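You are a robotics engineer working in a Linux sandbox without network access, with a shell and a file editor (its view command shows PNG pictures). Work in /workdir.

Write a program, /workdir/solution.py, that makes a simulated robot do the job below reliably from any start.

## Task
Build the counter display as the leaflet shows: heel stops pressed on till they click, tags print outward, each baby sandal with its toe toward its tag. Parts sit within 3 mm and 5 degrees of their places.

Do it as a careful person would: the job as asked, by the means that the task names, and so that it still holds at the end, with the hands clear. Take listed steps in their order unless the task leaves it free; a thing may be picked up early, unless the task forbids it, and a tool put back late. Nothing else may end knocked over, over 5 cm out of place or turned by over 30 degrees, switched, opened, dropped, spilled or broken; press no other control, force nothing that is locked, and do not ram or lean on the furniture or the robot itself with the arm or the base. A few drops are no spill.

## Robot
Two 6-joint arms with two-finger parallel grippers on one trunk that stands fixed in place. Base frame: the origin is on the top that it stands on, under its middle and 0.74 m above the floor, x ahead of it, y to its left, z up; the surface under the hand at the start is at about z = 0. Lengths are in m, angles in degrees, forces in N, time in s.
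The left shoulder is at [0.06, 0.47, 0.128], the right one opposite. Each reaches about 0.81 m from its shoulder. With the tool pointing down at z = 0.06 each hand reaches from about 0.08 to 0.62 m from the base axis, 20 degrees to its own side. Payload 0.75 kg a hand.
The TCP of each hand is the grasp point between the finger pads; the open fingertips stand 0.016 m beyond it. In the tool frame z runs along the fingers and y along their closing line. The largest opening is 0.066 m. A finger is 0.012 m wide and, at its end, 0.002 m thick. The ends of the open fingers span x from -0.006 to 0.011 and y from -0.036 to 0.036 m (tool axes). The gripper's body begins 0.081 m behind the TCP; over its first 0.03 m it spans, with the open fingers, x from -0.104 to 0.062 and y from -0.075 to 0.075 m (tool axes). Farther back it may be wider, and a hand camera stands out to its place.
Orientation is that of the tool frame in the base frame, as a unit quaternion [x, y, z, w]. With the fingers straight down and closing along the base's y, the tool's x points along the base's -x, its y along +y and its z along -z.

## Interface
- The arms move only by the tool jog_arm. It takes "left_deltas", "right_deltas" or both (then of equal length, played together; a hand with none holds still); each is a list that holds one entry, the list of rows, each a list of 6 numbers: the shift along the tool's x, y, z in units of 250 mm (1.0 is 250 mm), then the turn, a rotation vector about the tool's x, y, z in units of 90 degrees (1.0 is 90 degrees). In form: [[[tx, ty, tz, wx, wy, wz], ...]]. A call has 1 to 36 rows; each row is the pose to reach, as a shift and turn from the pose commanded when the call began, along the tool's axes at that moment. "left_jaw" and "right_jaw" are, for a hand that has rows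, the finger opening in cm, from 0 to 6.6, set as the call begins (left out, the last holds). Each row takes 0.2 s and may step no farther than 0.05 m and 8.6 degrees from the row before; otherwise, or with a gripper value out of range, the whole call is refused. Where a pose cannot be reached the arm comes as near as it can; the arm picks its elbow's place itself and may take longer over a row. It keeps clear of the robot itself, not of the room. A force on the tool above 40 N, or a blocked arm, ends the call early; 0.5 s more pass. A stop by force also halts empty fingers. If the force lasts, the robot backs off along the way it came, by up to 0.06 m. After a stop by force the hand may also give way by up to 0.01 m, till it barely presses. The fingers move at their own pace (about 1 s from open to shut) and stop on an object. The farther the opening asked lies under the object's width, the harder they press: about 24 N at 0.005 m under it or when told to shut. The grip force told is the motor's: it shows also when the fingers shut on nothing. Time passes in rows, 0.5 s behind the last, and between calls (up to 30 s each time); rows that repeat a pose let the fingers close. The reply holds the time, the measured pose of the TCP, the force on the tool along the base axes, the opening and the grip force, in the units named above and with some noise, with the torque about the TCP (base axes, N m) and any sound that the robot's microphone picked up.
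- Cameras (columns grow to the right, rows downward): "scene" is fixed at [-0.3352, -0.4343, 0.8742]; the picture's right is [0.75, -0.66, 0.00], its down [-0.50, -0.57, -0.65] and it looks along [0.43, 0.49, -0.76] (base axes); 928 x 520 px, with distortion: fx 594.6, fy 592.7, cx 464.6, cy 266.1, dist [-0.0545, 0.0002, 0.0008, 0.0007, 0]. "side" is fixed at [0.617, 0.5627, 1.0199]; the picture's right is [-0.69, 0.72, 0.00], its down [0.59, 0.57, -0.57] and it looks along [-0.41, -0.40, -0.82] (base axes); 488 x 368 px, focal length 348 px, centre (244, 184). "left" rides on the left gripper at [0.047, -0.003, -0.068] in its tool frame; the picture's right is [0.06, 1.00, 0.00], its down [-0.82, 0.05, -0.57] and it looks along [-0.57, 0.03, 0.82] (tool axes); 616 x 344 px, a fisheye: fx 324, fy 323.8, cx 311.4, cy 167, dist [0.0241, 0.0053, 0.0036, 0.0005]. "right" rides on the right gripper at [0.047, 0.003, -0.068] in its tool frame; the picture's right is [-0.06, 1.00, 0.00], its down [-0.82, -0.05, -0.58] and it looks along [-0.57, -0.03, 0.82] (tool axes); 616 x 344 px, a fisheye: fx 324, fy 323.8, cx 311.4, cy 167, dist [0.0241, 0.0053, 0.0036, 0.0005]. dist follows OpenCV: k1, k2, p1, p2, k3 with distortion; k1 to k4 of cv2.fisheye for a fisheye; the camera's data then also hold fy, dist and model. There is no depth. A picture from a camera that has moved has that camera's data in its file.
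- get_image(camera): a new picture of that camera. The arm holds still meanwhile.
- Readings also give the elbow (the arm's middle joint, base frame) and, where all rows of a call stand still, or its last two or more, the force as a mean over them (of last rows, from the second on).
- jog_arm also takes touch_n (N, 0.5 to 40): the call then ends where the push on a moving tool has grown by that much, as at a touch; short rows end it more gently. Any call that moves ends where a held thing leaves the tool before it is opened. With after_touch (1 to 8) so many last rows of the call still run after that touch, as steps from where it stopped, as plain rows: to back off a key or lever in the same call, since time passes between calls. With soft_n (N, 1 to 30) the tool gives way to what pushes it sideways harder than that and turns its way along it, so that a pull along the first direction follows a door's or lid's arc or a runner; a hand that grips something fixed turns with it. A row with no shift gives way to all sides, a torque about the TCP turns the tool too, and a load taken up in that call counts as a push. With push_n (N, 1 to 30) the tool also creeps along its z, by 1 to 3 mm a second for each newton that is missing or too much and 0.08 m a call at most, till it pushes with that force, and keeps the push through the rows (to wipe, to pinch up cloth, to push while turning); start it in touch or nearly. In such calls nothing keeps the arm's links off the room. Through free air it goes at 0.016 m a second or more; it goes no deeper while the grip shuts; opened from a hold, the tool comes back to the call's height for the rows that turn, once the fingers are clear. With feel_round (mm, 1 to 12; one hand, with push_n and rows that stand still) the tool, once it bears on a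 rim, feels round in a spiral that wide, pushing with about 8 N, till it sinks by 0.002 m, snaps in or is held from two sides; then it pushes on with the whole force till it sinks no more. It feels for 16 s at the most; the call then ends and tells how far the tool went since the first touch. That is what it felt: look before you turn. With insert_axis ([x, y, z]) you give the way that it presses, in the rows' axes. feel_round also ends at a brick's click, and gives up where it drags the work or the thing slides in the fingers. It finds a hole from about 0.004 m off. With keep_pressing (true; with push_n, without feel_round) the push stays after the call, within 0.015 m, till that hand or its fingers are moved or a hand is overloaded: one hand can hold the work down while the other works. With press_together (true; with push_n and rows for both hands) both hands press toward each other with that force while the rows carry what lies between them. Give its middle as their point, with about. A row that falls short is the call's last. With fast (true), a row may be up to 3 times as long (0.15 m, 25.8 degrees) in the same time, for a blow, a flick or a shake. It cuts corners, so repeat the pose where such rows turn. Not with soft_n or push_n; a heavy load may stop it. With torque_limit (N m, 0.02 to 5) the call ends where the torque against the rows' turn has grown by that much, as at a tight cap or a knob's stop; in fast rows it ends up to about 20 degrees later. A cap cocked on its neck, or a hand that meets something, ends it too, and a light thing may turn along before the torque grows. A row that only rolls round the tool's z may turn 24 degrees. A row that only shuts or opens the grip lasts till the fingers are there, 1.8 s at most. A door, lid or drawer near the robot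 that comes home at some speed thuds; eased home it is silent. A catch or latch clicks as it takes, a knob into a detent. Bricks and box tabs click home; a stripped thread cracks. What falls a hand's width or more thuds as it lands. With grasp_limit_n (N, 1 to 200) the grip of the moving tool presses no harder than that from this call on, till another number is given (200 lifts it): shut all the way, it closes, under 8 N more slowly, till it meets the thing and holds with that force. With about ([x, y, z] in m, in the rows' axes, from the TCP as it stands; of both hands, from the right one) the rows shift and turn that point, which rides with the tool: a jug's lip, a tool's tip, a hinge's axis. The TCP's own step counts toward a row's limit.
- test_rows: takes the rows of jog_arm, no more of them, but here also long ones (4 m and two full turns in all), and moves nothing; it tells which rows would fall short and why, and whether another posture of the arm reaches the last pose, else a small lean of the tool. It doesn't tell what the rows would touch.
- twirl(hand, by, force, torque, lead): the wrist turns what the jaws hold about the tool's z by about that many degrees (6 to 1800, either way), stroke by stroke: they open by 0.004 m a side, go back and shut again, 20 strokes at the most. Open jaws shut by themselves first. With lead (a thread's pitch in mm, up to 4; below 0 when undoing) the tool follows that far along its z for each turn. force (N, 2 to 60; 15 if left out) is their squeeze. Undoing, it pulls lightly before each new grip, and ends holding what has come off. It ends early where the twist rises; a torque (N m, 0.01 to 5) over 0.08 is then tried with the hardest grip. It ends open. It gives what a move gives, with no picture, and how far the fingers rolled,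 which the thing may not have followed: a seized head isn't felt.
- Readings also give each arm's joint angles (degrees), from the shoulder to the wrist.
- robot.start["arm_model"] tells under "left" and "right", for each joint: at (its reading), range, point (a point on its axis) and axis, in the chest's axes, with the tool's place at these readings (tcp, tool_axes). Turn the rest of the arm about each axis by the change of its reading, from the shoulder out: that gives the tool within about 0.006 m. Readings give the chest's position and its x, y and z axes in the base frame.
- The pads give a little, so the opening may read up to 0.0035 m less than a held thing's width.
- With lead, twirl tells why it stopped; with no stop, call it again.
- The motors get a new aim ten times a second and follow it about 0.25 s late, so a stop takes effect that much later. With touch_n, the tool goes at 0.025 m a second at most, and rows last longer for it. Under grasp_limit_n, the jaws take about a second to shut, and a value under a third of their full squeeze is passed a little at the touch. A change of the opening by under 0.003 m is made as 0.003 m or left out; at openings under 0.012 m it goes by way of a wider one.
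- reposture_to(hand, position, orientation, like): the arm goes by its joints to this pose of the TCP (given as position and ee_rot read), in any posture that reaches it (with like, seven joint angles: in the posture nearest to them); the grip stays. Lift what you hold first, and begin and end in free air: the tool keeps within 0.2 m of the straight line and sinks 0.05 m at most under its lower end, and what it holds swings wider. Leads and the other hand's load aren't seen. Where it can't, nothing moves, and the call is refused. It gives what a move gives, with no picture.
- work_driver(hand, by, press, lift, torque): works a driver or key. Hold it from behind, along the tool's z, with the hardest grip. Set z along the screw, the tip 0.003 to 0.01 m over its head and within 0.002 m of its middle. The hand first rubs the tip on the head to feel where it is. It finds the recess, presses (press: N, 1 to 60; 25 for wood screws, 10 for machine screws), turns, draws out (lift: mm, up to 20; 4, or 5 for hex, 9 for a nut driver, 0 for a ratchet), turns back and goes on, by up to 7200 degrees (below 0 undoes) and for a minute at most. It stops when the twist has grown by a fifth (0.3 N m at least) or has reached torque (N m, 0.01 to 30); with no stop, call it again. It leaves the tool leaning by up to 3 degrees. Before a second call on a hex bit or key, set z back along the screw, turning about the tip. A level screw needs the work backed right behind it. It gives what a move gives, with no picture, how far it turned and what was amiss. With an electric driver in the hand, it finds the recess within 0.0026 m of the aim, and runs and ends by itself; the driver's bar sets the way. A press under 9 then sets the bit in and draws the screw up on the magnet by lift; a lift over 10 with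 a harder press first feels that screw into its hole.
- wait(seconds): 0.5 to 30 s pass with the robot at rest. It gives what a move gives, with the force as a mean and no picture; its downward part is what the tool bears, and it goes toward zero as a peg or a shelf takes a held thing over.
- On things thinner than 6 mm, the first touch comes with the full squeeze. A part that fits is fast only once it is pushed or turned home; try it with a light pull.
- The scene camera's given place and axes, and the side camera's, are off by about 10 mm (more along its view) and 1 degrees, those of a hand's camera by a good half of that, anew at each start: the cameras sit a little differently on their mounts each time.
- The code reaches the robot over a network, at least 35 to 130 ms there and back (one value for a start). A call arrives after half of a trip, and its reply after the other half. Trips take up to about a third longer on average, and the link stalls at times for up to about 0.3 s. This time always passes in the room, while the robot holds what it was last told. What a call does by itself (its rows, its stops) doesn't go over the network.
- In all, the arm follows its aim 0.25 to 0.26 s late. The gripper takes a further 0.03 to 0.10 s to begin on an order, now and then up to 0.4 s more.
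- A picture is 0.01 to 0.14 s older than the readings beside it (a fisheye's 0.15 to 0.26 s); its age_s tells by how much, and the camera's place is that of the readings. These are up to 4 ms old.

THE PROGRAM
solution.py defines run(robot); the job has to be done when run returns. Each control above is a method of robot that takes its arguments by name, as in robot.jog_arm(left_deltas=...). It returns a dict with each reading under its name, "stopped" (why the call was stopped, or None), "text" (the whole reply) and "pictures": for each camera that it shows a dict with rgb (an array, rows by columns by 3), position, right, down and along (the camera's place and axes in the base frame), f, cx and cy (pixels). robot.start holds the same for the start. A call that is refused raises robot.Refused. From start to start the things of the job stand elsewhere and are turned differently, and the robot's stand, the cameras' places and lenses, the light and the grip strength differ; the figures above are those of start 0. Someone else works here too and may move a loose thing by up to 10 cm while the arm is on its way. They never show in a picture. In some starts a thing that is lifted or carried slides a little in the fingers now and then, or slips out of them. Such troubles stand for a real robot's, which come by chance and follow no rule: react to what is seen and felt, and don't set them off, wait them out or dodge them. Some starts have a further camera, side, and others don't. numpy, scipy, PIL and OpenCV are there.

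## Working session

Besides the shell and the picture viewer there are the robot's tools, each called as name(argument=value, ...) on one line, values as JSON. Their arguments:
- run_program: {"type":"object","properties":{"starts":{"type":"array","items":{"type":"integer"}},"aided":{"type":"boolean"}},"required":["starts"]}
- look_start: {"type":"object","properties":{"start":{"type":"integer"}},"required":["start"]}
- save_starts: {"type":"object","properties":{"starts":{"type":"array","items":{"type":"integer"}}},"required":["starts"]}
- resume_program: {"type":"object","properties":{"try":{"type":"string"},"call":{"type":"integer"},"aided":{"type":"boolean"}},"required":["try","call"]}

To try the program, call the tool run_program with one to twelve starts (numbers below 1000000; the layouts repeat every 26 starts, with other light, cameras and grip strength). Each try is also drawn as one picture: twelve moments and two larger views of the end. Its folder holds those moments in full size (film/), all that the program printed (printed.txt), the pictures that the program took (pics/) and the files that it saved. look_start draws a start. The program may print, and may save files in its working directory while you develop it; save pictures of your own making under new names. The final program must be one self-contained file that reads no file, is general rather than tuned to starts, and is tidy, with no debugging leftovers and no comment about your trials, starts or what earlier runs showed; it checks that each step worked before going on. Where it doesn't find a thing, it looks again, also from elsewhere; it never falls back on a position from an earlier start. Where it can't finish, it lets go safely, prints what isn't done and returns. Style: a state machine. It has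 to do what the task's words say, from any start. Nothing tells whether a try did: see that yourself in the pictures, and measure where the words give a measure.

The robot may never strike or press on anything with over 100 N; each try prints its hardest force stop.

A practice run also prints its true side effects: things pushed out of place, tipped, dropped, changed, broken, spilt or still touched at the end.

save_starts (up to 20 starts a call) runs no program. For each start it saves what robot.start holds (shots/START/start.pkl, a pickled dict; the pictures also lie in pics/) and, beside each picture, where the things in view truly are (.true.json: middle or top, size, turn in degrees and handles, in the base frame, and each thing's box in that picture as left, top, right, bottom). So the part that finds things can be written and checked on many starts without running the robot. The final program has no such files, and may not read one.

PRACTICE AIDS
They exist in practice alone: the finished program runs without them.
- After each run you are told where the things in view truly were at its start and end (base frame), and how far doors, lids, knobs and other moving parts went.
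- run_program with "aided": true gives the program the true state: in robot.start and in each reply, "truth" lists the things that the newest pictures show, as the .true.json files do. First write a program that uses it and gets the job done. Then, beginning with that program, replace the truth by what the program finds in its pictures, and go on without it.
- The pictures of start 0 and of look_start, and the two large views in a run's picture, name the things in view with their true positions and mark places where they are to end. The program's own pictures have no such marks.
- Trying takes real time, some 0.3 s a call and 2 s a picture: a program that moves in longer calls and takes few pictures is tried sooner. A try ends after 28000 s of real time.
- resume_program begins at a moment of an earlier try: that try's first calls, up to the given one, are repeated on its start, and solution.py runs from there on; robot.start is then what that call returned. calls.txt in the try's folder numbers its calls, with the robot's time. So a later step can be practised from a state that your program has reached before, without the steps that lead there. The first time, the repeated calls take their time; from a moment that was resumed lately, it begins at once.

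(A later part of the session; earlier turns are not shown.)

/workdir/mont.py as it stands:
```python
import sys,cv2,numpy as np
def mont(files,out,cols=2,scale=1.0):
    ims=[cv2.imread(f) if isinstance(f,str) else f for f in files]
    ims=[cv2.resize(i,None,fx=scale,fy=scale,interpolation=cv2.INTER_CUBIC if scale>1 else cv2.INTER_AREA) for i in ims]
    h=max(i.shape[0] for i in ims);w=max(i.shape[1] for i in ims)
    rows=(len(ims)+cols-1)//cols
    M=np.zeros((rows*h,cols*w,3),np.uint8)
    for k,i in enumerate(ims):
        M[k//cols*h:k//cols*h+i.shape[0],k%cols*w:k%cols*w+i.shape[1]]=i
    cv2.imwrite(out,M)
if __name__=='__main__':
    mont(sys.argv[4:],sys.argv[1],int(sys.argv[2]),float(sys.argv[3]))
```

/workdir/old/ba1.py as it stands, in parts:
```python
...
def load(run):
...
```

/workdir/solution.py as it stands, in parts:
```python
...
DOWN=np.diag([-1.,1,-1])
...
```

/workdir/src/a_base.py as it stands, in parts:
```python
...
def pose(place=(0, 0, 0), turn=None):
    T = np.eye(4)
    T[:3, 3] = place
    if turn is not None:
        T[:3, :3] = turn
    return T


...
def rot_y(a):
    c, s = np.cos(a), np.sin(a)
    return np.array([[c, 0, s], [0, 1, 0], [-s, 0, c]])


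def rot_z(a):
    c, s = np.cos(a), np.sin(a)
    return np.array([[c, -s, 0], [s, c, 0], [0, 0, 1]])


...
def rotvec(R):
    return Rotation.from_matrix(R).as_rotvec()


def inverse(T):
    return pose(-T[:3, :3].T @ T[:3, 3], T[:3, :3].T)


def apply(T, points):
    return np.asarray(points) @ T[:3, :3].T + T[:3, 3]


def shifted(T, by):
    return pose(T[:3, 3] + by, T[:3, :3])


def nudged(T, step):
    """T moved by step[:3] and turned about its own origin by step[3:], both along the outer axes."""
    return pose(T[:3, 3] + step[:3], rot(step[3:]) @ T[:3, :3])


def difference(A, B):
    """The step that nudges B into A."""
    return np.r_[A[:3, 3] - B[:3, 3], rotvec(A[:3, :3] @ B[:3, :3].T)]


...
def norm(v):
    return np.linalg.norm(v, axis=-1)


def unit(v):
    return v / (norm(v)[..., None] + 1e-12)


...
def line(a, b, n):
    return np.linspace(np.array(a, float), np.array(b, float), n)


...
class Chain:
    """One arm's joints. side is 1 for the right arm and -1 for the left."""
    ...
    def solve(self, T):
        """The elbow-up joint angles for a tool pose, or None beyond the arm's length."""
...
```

```bash
cd /workdir; cat > src/b_space.py <<'E'
# ---------------------------------------------------------------- solids and the robot's shape

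Solid = namedtuple("Solid", "T half round")


def box(low, high):
    low, high = np.array(low, float), np.array(high, float)
    return Solid(pose((low + high) / 2), (high - low) / 2, False)


def cylinder(radius, bottom, top, x=0.0, y=0.0):
    return Solid(pose((x, y, (bottom + top) / 2)), np.array([radius, radius, (top - bottom) / 2]), True)


def rod(a, b, radius):
    along = unit(b - a)
    across = unit(np.cross(along, Y if abs(along[1]) < 0.9 else X))
    return Solid(pose((a + b) / 2, np.c_[across, np.cross(along, across), along]),
                 np.array([radius, radius, norm(b - a) / 2]), True)


def placed(T, solids):
    return [solid._replace(T=T @ solid.T) for solid in solids]


def skin(solid, step):
    """Points on a solid's surface, about a step apart."""
    axes = [np.linspace(-h, h, int(np.ceil(2 * h / step)) + 1) for h in solid.half]
    grid = np.stack(np.meshgrid(*axes, indexing="ij"), -1).reshape(-1, 3)
    grid = grid[np.isclose(abs(grid), solid.half).any(1)]
    if solid.round:
        grid[:, :2] *= (abs(grid[:, :2]).max(1) / (norm(grid[:, :2]) + 1e-9))[:, None]
    return apply(solid.T, grid)


class Space:
    """A set of boxes and cylinders that can be asked for distances and lines of sight."""

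    SLABS = np.array([X, Y, Z, unit(X + Y), unit(X - Y)])

    def __init__(self, solids):
        self.solids = list(solids)
        self.centre = np.array([s.T[:3, 3] for s in self.solids]).reshape(-1, 3)
        self.axes = np.array([s.T[:3, :3] for s in self.solids]).reshape(-1, 3, 3)
        self.half = np.array([s.half for s in self.solids]).reshape(-1, 3)
        self.round = np.array([s.round for s in self.solids], bool)

    def __add__(self, solids):
        return Space(self.solids + list(solids))

    def distances(self, points, which=slice(None)):
        local = (points[None] - self.centre[which, None]) @ self.axes[which]
        half, is_round = self.half[which, None], self.round[which]
        d = abs(local) - half
        d[is_round, :, 0] = np.hypot(local[is_round, :, 0], local[is_round, :, 1]) - half[is_round, :, 0]
        d[is_round, :, 1] = -1
        return norm(np.maximum(d, 0)) + np.minimum(d.max(-1), 0)

    def gap(self, points, limit=0.03):
        """The least distance of the points from the solids, told only up to the limit."""
        middle = points.mean(0)
        near = self.distances(middle[None])[:, 0] < norm(points - middle).max() + limit
        return min(limit, self.distances(points, near).min()) if near.any() else limit

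    def hides(self, eye, points, slack=0.0):
        """For each point, whether a solid (grown by the slack) lies between it and the eye."""
        start = ((eye - self.centre)[:, None] @ self.axes) @ self.SLABS.T
        way = ((points - eye)[None] @ self.axes) @ self.SLABS.T
        way[abs(way) < 1e-9] = 1e-9
        corners = np.where(self.round, self.half[:, 0], 1e3)
        width = np.c_[self.half, corners, corners][:, None] + slack
        a, b = (-width - start) / way, (width - start) / way
        enter, leave = np.minimum(a, b).max(-1), np.maximum(a, b).min(-1)
        return ((enter < leave) & (leave > 0) & (enter < 1 - (slack + 2 * MM) * 2 / norm(points - eye))).any(0)


FULL_OPENING = 0.066
FINGERTIP = 0.016
# Sections through a finger: z, then the least and greatest x and y, with y counted from the gripping face.
FINGER_SECTIONS = np.array([[-81, -32, 28, 5, 42], [-68, -32, 28, 5, 34], [-40, -23, 23, 4, 31],
                            [-25, -17, 17, 3, 20], [0, -8, 11.5, 0, 9], [16, -6, 9, 0, 2.5]]) * MM
PALM = [box((-0.04, -0.075, -0.112), (0.04, 0.075, -0.081)), box((-0.104, -0.035, -0.125), (-0.04, 0.035, -0.081)),
        box((0.04, -0.018, -0.112), (0.062, 0.018, -0.066)), box((-0.035, -0.035, -0.215), (0.035, 0.035, -0.112))]


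def finger_skin():
    points = []
    for z in np.r_[np.arange(16, -24, -4), np.arange(-24, -81, -8)] * MM:
        x0, x1, y0, y1 = (np.interp(z, FINGER_SECTIONS[:, 0], column) for column in FINGER_SECTIONS.T[1:])
        points += [(x, y, z) for x in np.linspace(x0, x1, 4) for y in (y0, y1)]
        points += [(x, (y0 + y1) / 2, z) for x in (x0, x1)]
    return np.array(points)


FINGER_SKIN = finger_skin()
PALM_SKIN = np.vstack([skin(solid, step) for solid, step in zip(PALM, (0.016, 0.016, 0.014, 0.035))])


def fingers_skin(opening):
    one = FINGER_SKIN + Y * opening / 2
    return np.vstack([one, one * [1, -1, 1]])


def link_solids(frames):
    """The upper arm, the forearm and the hand."""
    upper, fore, tool = frames
    return (placed(upper, [box((-0.03, -0.035, -0.03), (0.08, 0.035, 0.335))])
            + placed(fore, [box((-0.035, -0.045, -0.03), (0.035, 0.045, FOREARM + 0.03))])
            + placed(tool, PALM + [box((-0.03, -0.07, -0.081), (0.03, 0.07, FINGERTIP))]))


def trunk_solids():
    solids = [cylinder(0.048, 0, 0.09), rod(np.array([0, 0, 0.07]), np.array([-0.165, 0, 0.565]), 0.03),
              box((-0.19, -0.07, 0.55), (-0.03, 0.07, 0.75))]
    for y in (0.47, -0.47):
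        solids += [cylinder(0.112, 0, 0.02, 0.06, y), cylinder(0.075, 0, 0.085, 0.06, y), cylinder(0.05, 0, 0.16, 0.06, y),
                   box((-0.14, y - 0.1, 0), (0, y + 0.1, 0.06))]
    return solids


TRUNK = trunk_solids()
TABLE = box((-1, -1.5, -0.2), (1.5, 1.5, 0))
WALLS = [box((0.76, -1.5, 0), (1.5, 1.5, 1.5)), box((-1, 0.76, 0), (1.5, 1.5, 1.5)), box((-1, -1.5, 0), (1.5, -0.76, 1.5))]


E
cat > src/c_view.py <<'E'
# ---------------------------------------------------------------- pictures and outline fitting

# A stretch of outline: points, the directions along it and out of it, and the image feature that is high inside.
Edge = namedtuple("Edge", "points along outward feature weight")
Fit = namedtuple("Fit", "T information matched expected")


def edge(points, along, outward, feature, weight=1.0):
    points = np.asarray(points, float)
    return Edge(points, np.broadcast_to(along, points.shape), np.broadcast_to(outward, points.shape), feature, weight)


def straight(a, b, n, outward, feature, weight=1.0):
    a, b = np.array(a, float), np.array(b, float)
    return edge(a + (np.arange(n)[:, None] + 0.5) / n * (b - a), unit(b - a), outward, feature, weight)


def arc(centre, radius, angles, feature, weight=1.0, sense=1):
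    out = np.c_[np.cos(angles), np.sin(angles), np.zeros(len(angles))]
    return edge(np.asarray(centre) + radius * out, np.cross(Z, out), sense * out, feature, weight)


def rounded_rectangle(half_x, half_y, radius, z, step, feature):
    edges = []
    for k in range(4):
        R = rot_z(k * np.pi / 2)
        a, b = (half_x, half_y) if k % 2 == 0 else (half_y, half_x)
        edges.append(straight(R @ (a, radius - b, z), R @ (a, b - radius, z), int(2 * (b - radius) / step), R @ X, feature))
        edges.append(arc(R @ (a - radius, b - radius, z), radius, (k + np.array([0.2, 0.5, 0.8])) * np.pi / 2, feature))
    return edges


def finger_outline(opening):
    """The fingers' straight edges as the hand camera sees them, in the tool frame."""
    edges = []
    for side in (1, -1):
        def at(x, y, z):
            return np.array([x, side * (y + opening / 2 / MM), z]) * MM
        edges += [straight(at(-16.85, 4.14, -25), at(-3.0, 0.27, 12.7), 14, -side * Y, "dark"),
                  straight(at(-0.5, -0.06, 16), at(4.5, -0.04, 16), 3, -side * Y, "dark"),
                  straight(at(8.4, 2.72, 14), at(15.3, 17.57, -20), 14, X, "dark")]
    return edges


FINGER_SHADOW = np.array([[-32, 8.4, -67], [-16.85, 4.1, -25], [-1.8, 0, 16], [8, 0, 16], [8, 1.9, 16], [17.8, 23.2, -33],
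                          [21.5, 31, -40], [25.3, 31, -50], [26, 45, -62], [-32, 60, -67]]) * MM


class View:
    """One picture of a hand camera, with the camera's calibrated pose."""

    def __init__(self, picture, arm, q):
        self.arm, self.q, self.opening = arm, q, arm.opening
        self.rgb = np.asarray(picture["rgb"], np.float32)
        self.focal = np.array([picture["f"], picture.get("fy", picture["f"])])
        self.centre = np.array([picture["cx"], picture["cy"]])
        self.lens = np.r_[np.array(picture["dist"][:4])[::-1], 1.0]
        self.features = {}
        self.refresh()

    def refresh(self):
        """Takes over the arm's present calibration."""
        self.tool = self.arm.tool(self.q)
        self.T = self.tool @ self.arm.mount
        self.eye = self.T[:3, 3]
        self.blocked = np.zeros(self.rgb.shape[:2], np.uint8)
        rim = np.vstack([line(a, b, 8) for a, b in zip(FINGER_SHADOW, FINGER_SHADOW[1:])]) + Y * self.opening / 2
        for side in (1, -1):
            uv = self.project(apply(self.tool, rim * [1, side, 1]))
            cv2.fillPoly(self.blocked, [np.round(uv).astype(np.int32)], 1)
        self.blocked = cv2.dilate(self.blocked, np.ones((7, 7), np.uint8))

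    def project(self, points):
        local = (points - self.eye) @ self.T[:3, :3]
        off_axis = np.hypot(local[..., 0], local[..., 1]) + 1e-12
        angle = np.minimum(np.arctan2(off_axis, local[..., 2]), 1.7)
        return local[..., :2] * (angle * np.polyval(self.lens, angle ** 2) / off_axis)[..., None] * self.focal + self.centre

    def rays(self, uv):
        flat = (np.asarray(uv, float) - self.centre) / self.focal
        angles = np.linspace(0, 1.5, 300)
        angle = np.interp(norm(flat), angles * np.polyval(self.lens, angles ** 2), angles)[..., None]
        return np.concatenate([unit(flat) * np.sin(angle), np.cos(angle)], -1) @ self.T[:3, :3].T

    def on_level(self, uv, z):
        """Where the pixels' rays meet the plane at this height."""
        rays = self.rays(uv)
        return self.eye + rays * ((z - self.eye[2]) / np.minimum(rays[..., 2:], -1e-3))

    def sample(self, image, uv, outside=0):
        uv = uv.astype(np.float32)
        flat = uv.reshape(len(uv), -1, 2)
        values = cv2.remap(image, flat[..., 0], flat[..., 1], cv2.INTER_LINEAR, borderValue=(outside,) * 4)
        return values.reshape(uv.shape[:-1] + image.shape[2:])

    def is_clear(self, uv):
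        """Whether the pixels lie in the picture and beside the fingers."""
        return self.sample(self.blocked * np.float32(1), uv, outside=1) < 0.01

    def feature(self, name):
        if name not in self.features:
            self.features[name] = make_feature(self, name).astype(np.float32)
        return self.features[name]

    def match(self, edges, T, reach, occluders=None, masked=True):
        """Seeks the picture's edge across each outline point, up to reach pixels away."""
        points = np.vstack([e.points for e in edges])
        along, outward = (np.vstack([getattr(e, key) for e in edges]) @ T[:3, :3].T for key in ("along", "outward"))
        names = np.concatenate([[e.feature] * len(e.points) for e in edges])
        weights = np.concatenate([[e.weight] * len(e.points) for e in edges])
        world = apply(T, points)
        uv = self.project(world)
        tangent = unit(self.project(world + 1e-4 * along) - uv)
        normal = np.c_[-tangent[:, 1], tangent[:, 0]]
        normal *= np.sign(((self.project(world + 1e-4 * outward) - uv) * normal).sum(1))[:, None]
        steps = np.arange(-reach - 2, reach + 2.01, 0.5)
        comb = uv[:, None] + steps[:, None] * normal[:, None]
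        clear = self.is_clear(comb) if masked else self.sample(np.ones_like(self.rgb[..., 0]), comb) > 0.99
        clear = clear[:, :-8] & clear[:, 8:]
        visible = clear[:, 2 * reach]
        if occluders is not None:
            visible = visible & ~occluders.hides(self.eye, world, MM)
        colour = sum(self.sample(self.rgb, comb + k * tangent[:, None]) for k in (-1, 0, 1)) / 3
        slope = norm(colour[:, 2:] - colour[:, :-2])
        inside = np.zeros(comb.shape[:2], np.float32)
        for name in set(names):
            inside[names == name] = self.sample(self.feature(name), comb[names == name])
        drop = np.clip(inside[:, :-8] - inside[:, 8:], 0, 1)
        before, peak, after = slope[:, 2:-4], slope[:, 3:-3], slope[:, 4:-2]
        score = np.sqrt(peak) * drop * (clear & (peak >= before) & (peak > after) & (drop > 0.2) & (peak > 3))
        best = np.argmax(score / (1 + (steps[4:-4] / (reach + 1)) ** 2), 1)
        at = np.arange(len(uv)), best
        offset = steps[4:-4][best] + 0.25 * (before - after)[at] / np.minimum((before - 2 * peak + after)[at], -1e-6)
        good = visible & (score[at] > 0)
        return Match(self, points[good], (uv + offset[:, None] * normal)[good], normal[good], weights[good], weights[visible].sum())


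class Match(namedtuple("Match", "view points found normal weights expected")):
    """Outline points with the edge pixels that were found for them."""

    def misses(self, T):
        """The pixel distances at this pose, and how they change with a nudge of it."""
        world = apply(T, self.points)
        uv = self.view.project(world[None] + np.r_[[np.zeros(3)], 1e-5 * np.eye(3)][:, None])
        across = ((uv - self.found) * self.normal).sum(-1)
        slope = (across[1:] - across[0]).T / 1e-5
        return across[0], np.c_[slope, np.cross(world - T[:3, 3], slope)]


def fit_outline(views, outline, start, prior, reaches=(8, 4, 2), occluders=None, masked=True):
    """Moves a pose until outline(eye in the pose's frame) lies on the edges in all views."""
    T = start
    for reach in reaches:
        matches = [v.match(outline(apply(inverse(T), v.eye)), T, reach, occluders, masked) for v in views]
        for softness in (0.6, 0.3, 0.2):
            information, pull, matched = np.zeros((6, 6)), prior @ difference(T, start), 0.0
            for match in matches:
                miss, slope = match.misses(T)
                weight = match.weights / (1 + (miss / (softness * reach + 0.1)) ** 2) / max(0.6, 0.4 * reach) ** 2
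                information += slope.T @ (slope * weight[:, None])
                pull += slope.T @ (weight * miss)
                matched += match.weights[abs(miss) < 1].sum()
            T = nudged(T, -np.linalg.solve(information + prior, pull))
    return Fit(T, information, matched, sum(match.expected for match in matches))


def support(fit):
    return fit.matched / max(fit.expected, 1.0)


def make_feature(view, name):
    light = 2 * np.log(view.rgb.mean(2) + 8)
    return light if name == "light" else -light


E
cat > src/d_parts.py <<'E'
# ---------------------------------------------------------------- the things on the table

PLATE_TOP = 0.023
COLUMNS = (0.085, 0.0, -0.085)
PEG_ROWS = (0.07, -0.03)
SLOT_ROW = -0.097
PEG_HEIGHT = 0.014


def round_outline(eye, radius, bottom, top, feature, n, x=0.0, y=0.0, sense=1, weight=1.0):
    """The two sides of an upright cylinder, and its far top and near bottom rims."""
    towards = np.arctan2(eye[1] - y, eye[0] - x)
    width = np.arccos(min(1.0, radius / max(np.hypot(eye[0] - x, eye[1] - y), 1e-6)))
    edges = []
    if width > 0.3:
        for a in (towards + width, towards - width):
            out = rot_z(a) @ X
            edges.append(straight((x, y, bottom) + radius * out, (x, y, top) + radius * out, n, sense * out, feature, weight))
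    near = towards + np.linspace(-width, width, n + 2)[1:-1]
    far = towards + np.linspace(width, 2 * np.pi - width, n + 4)[1:-1]
    return edges, arc((x, y, top), radius, far, feature, weight, sense), arc((x, y, bottom), radius, near, feature, weight, sense)


def plate_outline(eye, bare_pegs=True):
    """The plate in its own frame, which lies on the table under its middle with the slots toward -x."""
    edges = rounded_rectangle(0.11475, 0.12975, 0.012, PLATE_TOP, 0.008, "light")
    for y in COLUMNS:
        for out, half, length, n in ((X, 0.0052, 0.02, 8), (-X, 0.0052, 0.02, 8), (Y, 0.0228, 0.003, 2), (-Y, 0.0228, 0.003, 2)):
            middle, along = np.array([SLOT_ROW, y, PLATE_TOP]) + half * out, np.cross(Z, out)
            middle[2] -= 0.5 * MM * ((eye - middle) @ out < 0)
            edges.append(straight(middle - length * along, middle + length * along, n, -out, "light"))
        for x in PEG_ROWS if bare_pegs else ():
            edges += round_outline(eye, 0.00485, PLATE_TOP + 0.002, PLATE_TOP + 0.011, "dark", 3, x, y, weight=0.5)[0]
    return edges


E
cat > src/e_arm.py <<'E'
# ---------------------------------------------------------------- arms

FRICTION_BAND = np.array([0.12, 0.55, 0.35, 0.2, 0.25, 0.2]) * DEG
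# Expected size of an arm's faults: joint zeros, camera place and turn, shoulder place, tool place.
FAULT_SIZE = np.r_[[1.5 * DEG] * 6, [4 * MM] * 3, [0.7 * DEG] * 3, [0.4 * MM] * 3, [0.5 * MM] * 3]


class Trouble(Exception):
    """A step did not go as planned."""


class Arm:
    """One arm. Joint angles are the ones that its motors read; poses are calibrated."""

    def __init__(self, robot, name):
        self.robot, self.name = robot, name
        side = 1 if name == "right" else -1
        self.chain = Chain(side)
        self.nominal_mount = pose((0.0469, side * 0.0028, -0.068), rot_z(-side * 176.55 * DEG) @ rot_y(35.08 * DEG) @ rot_z(-90 * DEG))
        self.calibrate(np.zeros(len(FAULT_SIZE)))
        self.bias, self.pictures = np.zeros(3), 0
        self.play = np.zeros(6)
        self.take(robot.start)
        self.aim = self.q
        self.still = True

    def calibrate(self, fault):
        self.fault = fault
        self.mount = nudged(self.nominal_mount, fault[6:12])

    def frames(self, q):
        upper, fore, tool = self.chain.frames(q + self.fault[:6])
        return upper, fore, shifted(tool, self.fault[12:15] + tool[:3, :3] @ self.fault[15:])

    def tool(self, q=None):
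        return self.frames(self.q if q is None else q)[2]

    def joints(self, T):
        """The joint readings that put the tool at this pose, or None."""
        q = self.chain.reach(shifted(T, -self.fault[12:15] - T[:3, :3] @ self.fault[15:]))
        return None if q is None else q - self.fault[:6]

    def take(self, reply):
        self.reply = reply
        self.reading = pose(reply[self.name + "_position"], Rotation.from_quat(reply[self.name + "_ee_rot"]).as_matrix())
        self.q = self.joints_read(shifted(self.reading, self.bias))
        self.opening = reply[self.name + "_gripper_width"]

    def joints_read(self, T):
        q = self.chain.solve(T)
        return np.delete(self.reply[self.name + "_joint angles"], 2) * DEG if q is None else q

    def rows(self, aims):
        back = inverse(self.chain.tool(self.aim))
        steps = [back @ self.chain.tool(q) for q in aims]
        return [[[float(v) for v in np.r_[T[:3, 3] / 0.25, rotvec(T[:3, :3]) / (np.pi / 2)]] for T in steps]]

    def send(self, aims, jaw=None, **options):
        """Runs one call through these joint aims; tells whether it ran to its end."""
        options[self.name + "_deltas"] = self.rows(aims)
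        if jaw is not None:
            options[self.name + "_jaw"] = float(np.clip(jaw, 0, FULL_OPENING) * 100)
        lag = self.aim - self.q
        self.take(self.robot.jog_arm(**options))
        whole = not self.reply["stopped"] and "out of reach" not in self.reply["text"]
        self.aim = aims[-1] if whole else self.q
        self.play = np.clip(self.play + (self.aim - self.q - lag) / FRICTION_BAND, -1, 1) * whole
        self.still = len(aims) > 1 and np.array_equal(aims[-1], aims[-2])
        return whole

    def divide(self, a, b, stride):
        """Joint aims from a to b that move the tool by no more than the stride each."""
        n = max(1, int(np.ceil(abs(b - a).max() / (stride * 200 * DEG))))
        while True:
            aims = line(a, b, n + 1)
            tools = [self.chain.tool(q) for q in aims]
            steps = np.array([difference(A, B) for A, B in zip(tools[1:], tools)])
            if norm(steps[:, :3]).max() <= stride and norm(steps[:, 3:]).max() <= stride * 180 * DEG:
                return list(aims[1:])
            n += 1 + n // 8

    def follow(self, path, jaw=None, stride=0.044, **options):
        """Goes through the joint waypoints and comes to rest."""
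        aims = []
        for a, b in zip([self.aim] + path, path):
            aims += self.divide(a, b, stride) + [b]
        for first in range(0, len(aims), 20):
            if not self.send(aims[first:first + 20], jaw, **options):
                raise Trouble(f"the {self.name} arm was stopped: {self.reply['stopped'] or 'out of reach'}")

    def look(self):
        if not self.still:
            self.send([self.aim, self.aim])
        picture = self.robot.get_image(camera=self.name)["pictures"][self.name]
        U, _, V = np.linalg.svd(np.c_[picture["right"], picture["down"], picture["along"]])
        read = pose(picture["position"], U @ V) @ inverse(self.nominal_mount)
        self.pictures += 1
        self.bias += (read[:3, 3] - self.reading[:3, 3] - self.bias) / self.pictures
        self.q = self.joints_read(read)
        return View(picture, self, self.q)


E
cat > lib.py <<'E'
import glob,pickle,json,sys,time
for _f in sorted(glob.glob('/workdir/src/[a-y]_*.py')): exec(compile(open(_f).read(),_f,'exec'))
from mont import mont
np.set_printoptions(precision=2,suppress=True,linewidth=200)
class Fake:
    def __init__(s,start): s.start=start
def start(s): return pickle.load(open(f'/workdir/shots/{s}/start.pkl','rb'))
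E
cat > old/cover.py <<'E'
exec(open('lib.py').read())
st=start(0);arm=Arm(Fake(st),'left');pic=st['pictures']['left']
G=np.array([(x,y,.02) for x in np.arange(-.02,.71,.025) for y in np.arange(-.04,.70,.025)])
G=G[(np.hypot(G[:,0]-.06,G[:,1]-.47)>.125)&(np.hypot(G[:,0],G[:,1])>.06)]
G=G[~((G[:,0]>.56)&(G[:,1]<.1))]
unknown=Space([box((-1,-1,0),(1,1,.13)),box((.5,-.4,0),(.8,.5,.15)),box((.57,-.4,0),(.8,.5,.3))]+WALLS+TRUNK[:3])
C=[]
for az in range(-45,121,15):
  for r in(.2,.25,.3,.35,.4,.45):
    for z in(.22,.28,.33):
      for tilt in(-15,0,15,30,40):
        for roll in(0,):
          T=pose(arm.chain.shoulder*[1,1,0]+rot_z(-az*DEG)@X*r+Z*z,rot_z(-az*DEG)@rot_y(tilt*DEG)@DOWN@rot_z(roll*DEG));q=arm.joints(T)
          if q is None or unknown.gap(apply(T,np.vstack([PALM_SKIN,fingers_skin(.066)])),.1)<.05: continue
          v=View(pic,arm,q);ok=np.ones(len(G),bool)
          for d in([.02,0,0],[-.02,0,0],[0,.02,0],[0,-.02,0]): ok&=v.is_clear(v.project(G+d))
          ok&=~Space(TRUNK+link_solids(arm.frames(q))[:2]).hides(v.eye,G)
          d=norm(G-v.eye);ok&=(d<.52)&((v.eye[2]-.02)/d>.65)
          C.append(((az,r,z,tilt),q,ok))
print(len(C),len(G))
OK=np.array([c[2] for c in C]).astype(int)
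val=lambda n:np.array([0,1,1.35,1.42])[np.minimum(n,3)].sum(-1)
for N in(6,7,8):
    sel=[]
    for k in range(N): sel.append(int(np.argmax(val(OK[sel].sum(0)+OK))))
    for it in range(4*N):
        sel.pop(0);sel.append(int(np.argmax(val(OK[sel].sum(0)+OK))))
    n=OK[sel].sum(0);print(N,(n>0).mean(),(n>1).mean(),sorted(C[i][0] for i in sel));print(G[n==0][:,:2].round(2).tolist())
E
time python3 old/cover.py
```

```text
465 776
6 0.9342783505154639 0.6134020618556701 [(-30, 0.2, 0.28, 15), (0, 0.3, 0.28, 15), (30, 0.35, 0.28, 15), (45, 0.2, 0.28, 15), (45, 0.35, 0.28, 15), (75, 0.2, 0.28, 15)]
[[-0.02, 0.31], [-0.02, 0.34], [-0.02, 0.36], [-0.02, 0.58], [-0.02, 0.61], [-0.02, 0.64], [-0.02, 0.66], [-0.02, 0.68], [0.01, 0.34], [0.01, 0.58], [0.01, 0.61], [0.01, 0.64], [0.01, 0.66], [0.01, 0.68], [0.03, 0.34], [0.03, 0.61], [0.03, 0.64], [0.03, 0.66], [0.03, 0.68], [0.06, 0.34], [0.06, 0.61], [0.06, 0.64], [0.06, 0.66], [0.06, 0.68], [0.08, 0.34], [0.08, 0.61], [0.08, 0.64], [0.1, 0.61], [0.13, 0.36], [0.13, 0.58], [0.16, 0.39], [0.16, 0.56], [0.18, 0.41], [0.18, 0.51], [0.2, 0.46], [0.2, 0.49], [0.2, 0.68], [0.3, -0.04], [0.33, -0.04], [0.6, 0.68], [0.63, 0.68], [0.68, 0.66], [0.68, 0.68], [0.7, 0.11], [0.7, 0.14], [0.7, 0.16], [0.7, 0.34], [0.7, 0.61], [0.7, 0.64], [0.7, 0.66], [0.7, 0.68]]
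7 0.9420103092783505 0.7152061855670103 [(-15, 0.2, 0.28, 15), (0, 0.4, 0.33, -15), (30, 0.2, 0.22, 40), (30, 0.2, 0.28, 15), (30, 0.35, 0.28, 15), (45, 0.35, 0.28, 15), (75, 0.2, 0.28, 15)]
[[-0.02, 0.14], [-0.02, 0.31], [-0.02, 0.34], [-0.02, 0.36], [-0.02, 0.58], [-0.02, 0.61], [-0.02, 0.64], [-0.02, 0.66], [-0.02, 0.68], [0.01, 0.34], [0.01, 0.58], [0.01, 0.61], [0.01, 0.64], [0.01, 0.66], [0.01, 0.68], [0.03, 0.61], [0.03, 0.64], [0.03, 0.66], [0.03, 0.68], [0.06, 0.61], [0.06, 0.64], [0.06, 0.66], [0.06, 0.68], [0.08, 0.61], [0.08, 0.64], [0.08, 0.66], [0.08, 0.68], [0.1, 0.61], [0.1, 0.64], [0.1, 0.66], [0.1, 0.68], [0.13, 0.58], [0.13, 0.61], [0.13, 0.64], [0.3, -0.04], [0.33, -0.04], [0.68, 0.66], [0.68, 0.68], [0.7, 0.11], [0.7, 0.14], [0.7, 0.16], [0.7, 0.34], [0.7, 0.64], [0.7, 0.66], [0.7, 0.68]]
8 0.9626288659793815 0.8015463917525774 [(-30, 0.2, 0.28, 15), (0, 0.3, 0.28, 15), (0, 0.45, 0.33, -15), (30, 0.2, 0.22, 40), (30, 0.2, 0.28, 15), (30, 0.4, 0.28, 15), (45, 0.35, 0.28, 15), (75, 0.2, 0.28, 15)]
[[-0.02, 0.14], [-0.02, 0.31], [-0.02, 0.34], [-0.02, 0.36], [-0.02, 0.58], [-0.02, 0.61], [-0.02, 0.64], [-0.02, 0.66], [-0.02, 0.68], [0.01, 0.34], [0.01, 0.58], [0.01, 0.61], [0.01, 0.64], [0.01, 0.66], [0.01, 0.68], [0.03, 0.61], [0.03, 0.64], [0.03, 0.66], [0.03, 0.68], [0.06, 0.61], [0.06, 0.64], [0.06, 0.66], [0.06, 0.68], [0.08, 0.61], [0.08, 0.64], [0.1, 0.61], [0.13, 0.58], [0.3, -0.04], [0.33, -0.04]]
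real	0m1.830s
user	0m1.717s
sys	0m0.221s
```

```bash
cd /workdir && ls -la . src old runs | head -100 && wc -l src/*.py lib.py
```

```text
.:
total 1880
drwxr-xr-x  9 agent agent    4096 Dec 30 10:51 .
drwxr-xr-x 22 root  root     4096 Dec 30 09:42 ..
-rw-r--r--  1 agent agent 1869488 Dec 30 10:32 ba1.pkl
-rw-r--r--  1 agent agent     343 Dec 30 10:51 lib.py
-rw-r--r--  1 agent agent     618 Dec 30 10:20 mont.py
drwxr-xr-x  2 agent agent    4096 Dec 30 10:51 old
drwxr-xr-x  2 agent agent    4096 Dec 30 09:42 pics
drwxr-xr-x  9 agent agent    4096 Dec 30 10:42 runs
drwxr-xr-x 28 agent agent    4096 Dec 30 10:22 shots
-rw-r--r--  1 agent agent    4038 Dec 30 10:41 solution.py
drwxr-xr-x  2 agent agent    4096 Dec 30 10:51 src
drwxr-xr-x  3 agent agent    4096 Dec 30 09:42 start0
drwxr-xr-x  2 agent agent    4096 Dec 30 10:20 v

old:
total 68
drwxr-xr-x 2 agent agent 4096 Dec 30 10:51 .
drwxr-xr-x 9 agent agent 4096 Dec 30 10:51 ..
-rw-r--r-- 1 agent agent  661 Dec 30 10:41 an1.py
-rw-r--r-- 1 agent agent 2284 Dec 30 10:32 an2.py
-rw-r--r-- 1 agent agent 5059 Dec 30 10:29 ba1.py
-rw-r--r-- 1 agent agent 1145 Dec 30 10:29 cam0.py
-rw-r--r-- 1 agent agent 1575 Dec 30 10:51 cover.py
-rw-r--r-- 1 agent agent 1381 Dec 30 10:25 e1.py
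-rw-r--r-- 1 agent agent  524 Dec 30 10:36 e2.py
-rw-r--r-- 1 agent agent 1457 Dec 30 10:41 e3.py
-rw-r--r-- 1 agent agent 1165 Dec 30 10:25 exarm.py
-rw-r--r-- 1 agent agent  511 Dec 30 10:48 fing.pkl
-rw-r--r-- 1 agent agent 3353 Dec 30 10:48 fing.py
-rw-r--r-- 1 agent agent 1416 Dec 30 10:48 kin.py
-rw-r--r-- 1 agent agent 1289 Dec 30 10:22 lay.py
-rw-r--r-- 1 agent agent  784 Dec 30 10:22 st1.py

runs:
total 36
drwxr-xr-x 9 agent agent 4096 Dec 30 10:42 .
drwxr-xr-x 9 agent agent 4096 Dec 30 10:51 ..
drwxr-xr-x 3 agent agent 4096 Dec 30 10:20 002_start1
drwxr-xr-x 4 agent agent 4096 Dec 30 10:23 004_start0
drwxr-xr-x 4 agent agent 4096 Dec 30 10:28 005_start0
drwxr-xr-x 4 agent agent 4096 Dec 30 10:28 005_start26
drwxr-xr-x 4 agent agent 4096 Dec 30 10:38 006_start3
drwxr-xr-x 4 agent agent 4096 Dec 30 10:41 007_start3
drwxr-xr-x 4 agent agent 4096 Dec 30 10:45 008_start3

src:
total 48
drwxr-xr-x 2 agent agent 4096 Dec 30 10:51 .
drwxr-xr-x 9 agent agent 4096 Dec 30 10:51 ..
-rw-r--r-- 1 agent agent 4564 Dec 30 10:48 a_base.py
-rw-r--r-- 1 agent agent 5520 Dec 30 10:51 b_space.py
-rw-r--r-- 1 agent agent 8849 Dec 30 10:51 c_view.py
-rw-r--r-- 1 agent agent 1854 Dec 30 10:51 d_parts.py
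-rw-r--r-- 1 agent agent 4660 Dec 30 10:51 e_arm.py
  148 src/a_base.py
  125 src/b_space.py
  175 src/c_view.py
   36 src/d_parts.py
  102 src/e_arm.py
    7 lib.py
  593 total
```

```bash
cd /workdir && cat src/a_base.py src/b_space.py lib.py
```

```text
"""Builds the counter display: posts, shelves, heel stops, tags and sandals, in the leaflet's order.

Poses are 4x4 matrices in the base frame, in metres and radians. The hand cameras first calibrate both
arms on the base plate. Every part is then located, checked in the hand and checked at its place by
fitting its outline to the edges in a picture.
"""
import re
from collections import namedtuple

import cv2
import numpy as np
from scipy.optimize import least_squares
from scipy.spatial.transform import Rotation

MM = 1e-3
DEG = np.pi / 180
X, Y, Z = np.eye(3)


# ---------------------------------------------------------------- geometry

def pose(place=(0, 0, 0), turn=None):
    T = np.eye(4)
    T[:3, 3] = place
    if turn is not None:
        T[:3, :3] = turn
    return T


def rot_x(a):
    c, s = np.cos(a), np.sin(a)
    return np.array([[1, 0, 0], [0, c, -s], [0, s, c]])


def rot_y(a):
    c, s = np.cos(a), np.sin(a)
    return np.array([[c, 0, s], [0, 1, 0], [-s, 0, c]])


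def rot_z(a):
    c, s = np.cos(a), np.sin(a)
    return np.array([[c, -s, 0], [s, c, 0], [0, 0, 1]])


def rot(vector):
    return cv2.Rodrigues(np.array(vector, float))[0]


def rotvec(R):
    return Rotation.from_matrix(R).as_rotvec()


def inverse(T):
    return pose(-T[:3, :3].T @ T[:3, 3], T[:3, :3].T)


def apply(T, points):
    return np.asarray(points) @ T[:3, :3].T + T[:3, 3]


def shifted(T, by):
    return pose(T[:3, 3] + by, T[:3, :3])


def nudged(T, step):
    """T moved by step[:3] and turned about its own origin by step[3:], both along the outer axes."""
    return pose(T[:3, 3] + step[:3], rot(step[3:]) @ T[:3, :3])


def difference(A, B):
    """The step that nudges B into A."""
    return np.r_[A[:3, 3] - B[:3, 3], rotvec(A[:3, :3] @ B[:3, :3].T)]


def heading(T):
    return np.arctan2(T[1, 0], T[0, 0])


def norm(v):
    return np.linalg.norm(v, axis=-1)


def unit(v):
    return v / (norm(v)[..., None] + 1e-12)


def wrap(a):
    return (a + np.pi) % (2 * np.pi) - np.pi


def line(a, b, n):
    return np.linspace(np.array(a, float), np.array(b, float), n)


def spread(shift, turn, axes=None):
    """The information matrix of a pose known to these deviations along the given axes."""
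    A = np.kron(np.eye(2), np.eye(3) if axes is None else axes)
    sigma = np.r_[np.broadcast_to(shift, 3), np.broadcast_to(turn, 3)]
    return A @ np.diag(sigma ** -2.0) @ A.T


# ---------------------------------------------------------------- kinematics

UPPER_ARM, ELBOW_SET, FOREARM, HAND_LENGTH = np.hypot(0.3, 0.05955), np.arctan2(0.05955, 0.3), 0.3, 0.1997
JOINT_LOW = np.array([-100, -98, 14, -100, 12, -170]) * DEG
JOINT_HIGH = np.array([130, 66, 172, 100, 122, 170]) * DEG
DOWN = np.diag([-1.0, 1.0, -1.0])


class Chain:
    """One arm's joints. side is 1 for the right arm and -1 for the left."""

    def __init__(self, side):
        self.side = side
        self.shoulder = np.array([0.06, -side * 0.47, 0.128])

    def frames(self, q):
        """The frames of the upper arm, the forearm and the tool, each with its z along the link."""
        s = self.side
        turret = rot_z(s * q[0])
        upper = pose(self.shoulder, turret @ rot_y(q[1]))
        elbow = self.shoulder + turret @ rot_y(q[1] + ELBOW_SET)[:, 2] * UPPER_ARM
        fore = pose(elbow, turret @ rot_y(q[1] + q[2]) @ rot_z(s * q[3]))
        R = fore[:3, :3] @ rot_y(q[4]) @ rot_z(s * q[5])
        return upper, fore, pose(elbow + FOREARM * fore[:3, 2] + HAND_LENGTH * R[:, 2], R)

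    def tool(self, q):
        return self.frames(q)[2]

    def solve(self, T):
        """The elbow-up joint angles for a tool pose, or None beyond the arm's length."""
        s = self.side
        wrist = T[:3, 3] - HAND_LENGTH * T[:3, 2] - self.shoulder
        c = (wrist @ wrist - UPPER_ARM ** 2 - FOREARM ** 2) / (2 * UPPER_ARM * FOREARM)
        if abs(c) > 1:
            return None
        turn, bend = np.arctan2(wrist[1], wrist[0]), np.arccos(c)
        lean = np.arctan2(np.hypot(*wrist[:2]), wrist[2]) - np.arctan2(FOREARM * np.sin(bend), UPPER_ARM + FOREARM * c)
        M = (rot_z(turn) @ rot_y(lean + bend)).T @ T[:3, :3]
        return np.array([s * turn, lean - ELBOW_SET, bend + ELBOW_SET, s * np.arctan2(M[1, 2], M[0, 2]),
                         np.arccos(np.clip(M[2, 2], -1, 1)), s * np.arctan2(M[2, 1], -M[2, 0])])

    def reach(self, T):
        """Like solve, but None also outside the joints' working range."""
        q = self.solve(T)
        return q if q is not None and np.all(q > JOINT_LOW) and np.all(q < JOINT_HIGH) else None


# ---------------------------------------------------------------- solids and the robot's shape

Solid = namedtuple("Solid", "T half round")


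def box(low, high):
    low, high = np.array(low, float), np.array(high, float)
    return Solid(pose((low + high) / 2), (high - low) / 2, False)


def cylinder(radius, bottom, top, x=0.0, y=0.0):
    return Solid(pose((x, y, (bottom + top) / 2)), np.array([radius, radius, (top - bottom) / 2]), True)


def rod(a, b, radius):
    along = unit(b - a)
    across = unit(np.cross(along, Y if abs(along[1]) < 0.9 else X))
    return Solid(pose((a + b) / 2, np.c_[across, np.cross(along, across), along]),
                 np.array([radius, radius, norm(b - a) / 2]), True)


def placed(T, solids):
    return [solid._replace(T=T @ solid.T) for solid in solids]


def skin(solid, step):
    """Points on a solid's surface, about a step apart."""
    axes = [np.linspace(-h, h, int(np.ceil(2 * h / step)) + 1) for h in solid.half]
    grid = np.stack(np.meshgrid(*axes, indexing="ij"), -1).reshape(-1, 3)
    grid = grid[np.isclose(abs(grid), solid.half).any(1)]
    if solid.round:
        grid[:, :2] *= (abs(grid[:, :2]).max(1) / (norm(grid[:, :2]) + 1e-9))[:, None]
    return apply(solid.T, grid)


class Space:
    """A set of boxes and cylinders that can be asked for distances and lines of sight."""

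    SLABS = np.array([X, Y, Z, unit(X + Y), unit(X - Y)])

    def __init__(self, solids):
        self.solids = list(solids)
        self.centre = np.array([s.T[:3, 3] for s in self.solids]).reshape(-1, 3)
        self.axes = np.array([s.T[:3, :3] for s in self.solids]).reshape(-1, 3, 3)
        self.half = np.array([s.half for s in self.solids]).reshape(-1, 3)
        self.round = np.array([s.round for s in self.solids], bool)

    def __add__(self, solids):
        return Space(self.solids + list(solids))

    def distances(self, points, which=slice(None)):
        local = (points[None] - self.centre[which, None]) @ self.axes[which]
        half, is_round = self.half[which, None], self.round[which]
        d = abs(local) - half
        d[is_round, :, 0] = np.hypot(local[is_round, :, 0], local[is_round, :, 1]) - half[is_round, :, 0]
        d[is_round, :, 1] = -1
        return norm(np.maximum(d, 0)) + np.minimum(d.max(-1), 0)

    def gap(self, points, limit=0.03):
        """The least distance of the points from the solids, told only up to the limit."""
        middle = points.mean(0)
        near = self.distances(middle[None])[:, 0] < norm(points - middle).max() + limit
        return min(limit, self.distances(points, near).min()) if near.any() else limit

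    def hides(self, eye, points, slack=0.0):
        """For each point, whether a solid (grown by the slack) lies between it and the eye."""
        start = ((eye - self.centre)[:, None] @ self.axes) @ self.SLABS.T
        way = ((points - eye)[None] @ self.axes) @ self.SLABS.T
        way[abs(way) < 1e-9] = 1e-9
        corners = np.where(self.round, self.half[:, 0], 1e3)
        width = np.c_[self.half, corners, corners][:, None] + slack
        a, b = (-width - start) / way, (width - start) / way
        enter, leave = np.minimum(a, b).max(-1), np.maximum(a, b).min(-1)
        return ((enter < leave) & (leave > 0) & (enter < 1 - (slack + 2 * MM) * 2 / norm(points - eye))).any(0)


FULL_OPENING = 0.066
FINGERTIP = 0.016
# Sections through a finger: z, then the least and greatest x and y, with y counted from the gripping face.
FINGER_SECTIONS = np.array([[-81, -32, 28, 5, 42], [-68, -32, 28, 5, 34], [-40, -23, 23, 4, 31],
                            [-25, -17, 17, 3, 20], [0, -8, 11.5, 0, 9], [16, -6, 9, 0, 2.5]]) * MM
PALM = [box((-0.04, -0.075, -0.112), (0.04, 0.075, -0.081)), box((-0.104, -0.035, -0.125), (-0.04, 0.035, -0.081)),
        box((0.04, -0.018, -0.112), (0.062, 0.018, -0.066)), box((-0.035, -0.035, -0.215), (0.035, 0.035, -0.112))]


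def finger_skin():
    points = []
    for z in np.r_[np.arange(16, -24, -4), np.arange(-24, -81, -8)] * MM:
        x0, x1, y0, y1 = (np.interp(z, FINGER_SECTIONS[:, 0], column) for column in FINGER_SECTIONS.T[1:])
        points += [(x, y, z) for x in np.linspace(x0, x1, 4) for y in (y0, y1)]
        points += [(x, (y0 + y1) / 2, z) for x in (x0, x1)]
    return np.array(points)


FINGER_SKIN = finger_skin()
PALM_SKIN = np.vstack([skin(solid, step) for solid, step in zip(PALM, (0.016, 0.016, 0.014, 0.035))])


def fingers_skin(opening):
    one = FINGER_SKIN + Y * opening / 2
    return np.vstack([one, one * [1, -1, 1]])


def link_solids(frames):
    """The upper arm, the forearm and the hand."""
    upper, fore, tool = frames
    return (placed(upper, [box((-0.03, -0.035, -0.03), (0.08, 0.035, 0.335))])
            + placed(fore, [box((-0.035, -0.045, -0.03), (0.035, 0.045, FOREARM + 0.03))])
            + placed(tool, PALM + [box((-0.03, -0.07, -0.081), (0.03, 0.07, FINGERTIP))]))


def trunk_solids():
    solids = [cylinder(0.048, 0, 0.09), rod(np.array([0, 0, 0.07]), np.array([-0.165, 0, 0.565]), 0.03),
              box((-0.19, -0.07, 0.55), (-0.03, 0.07, 0.75))]
    for y in (0.47, -0.47):
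        solids += [cylinder(0.112, 0, 0.02, 0.06, y), cylinder(0.075, 0, 0.085, 0.06, y), cylinder(0.05, 0, 0.16, 0.06, y),
                   box((-0.14, y - 0.1, 0), (0, y + 0.1, 0.06))]
    return solids


TRUNK = trunk_solids()
TABLE = box((-1, -1.5, -0.2), (1.5, 1.5, 0))
WALLS = [box((0.76, -1.5, 0), (1.5, 1.5, 1.5)), box((-1, 0.76, 0), (1.5, 1.5, 1.5)), box((-1, -1.5, 0), (1.5, -0.76, 1.5))]


import glob,pickle,json,sys,time
for _f in sorted(glob.glob('/workdir/src/[a-y]_*.py')): exec(compile(open(_f).read(),_f,'exec'))
from mont import mont
np.set_printoptions(precision=2,suppress=True,linewidth=200)
class Fake:
    def __init__(s,start): s.start=start
def start(s): return pickle.load(open(f'/workdir/shots/{s}/start.pkl','rb'))
```

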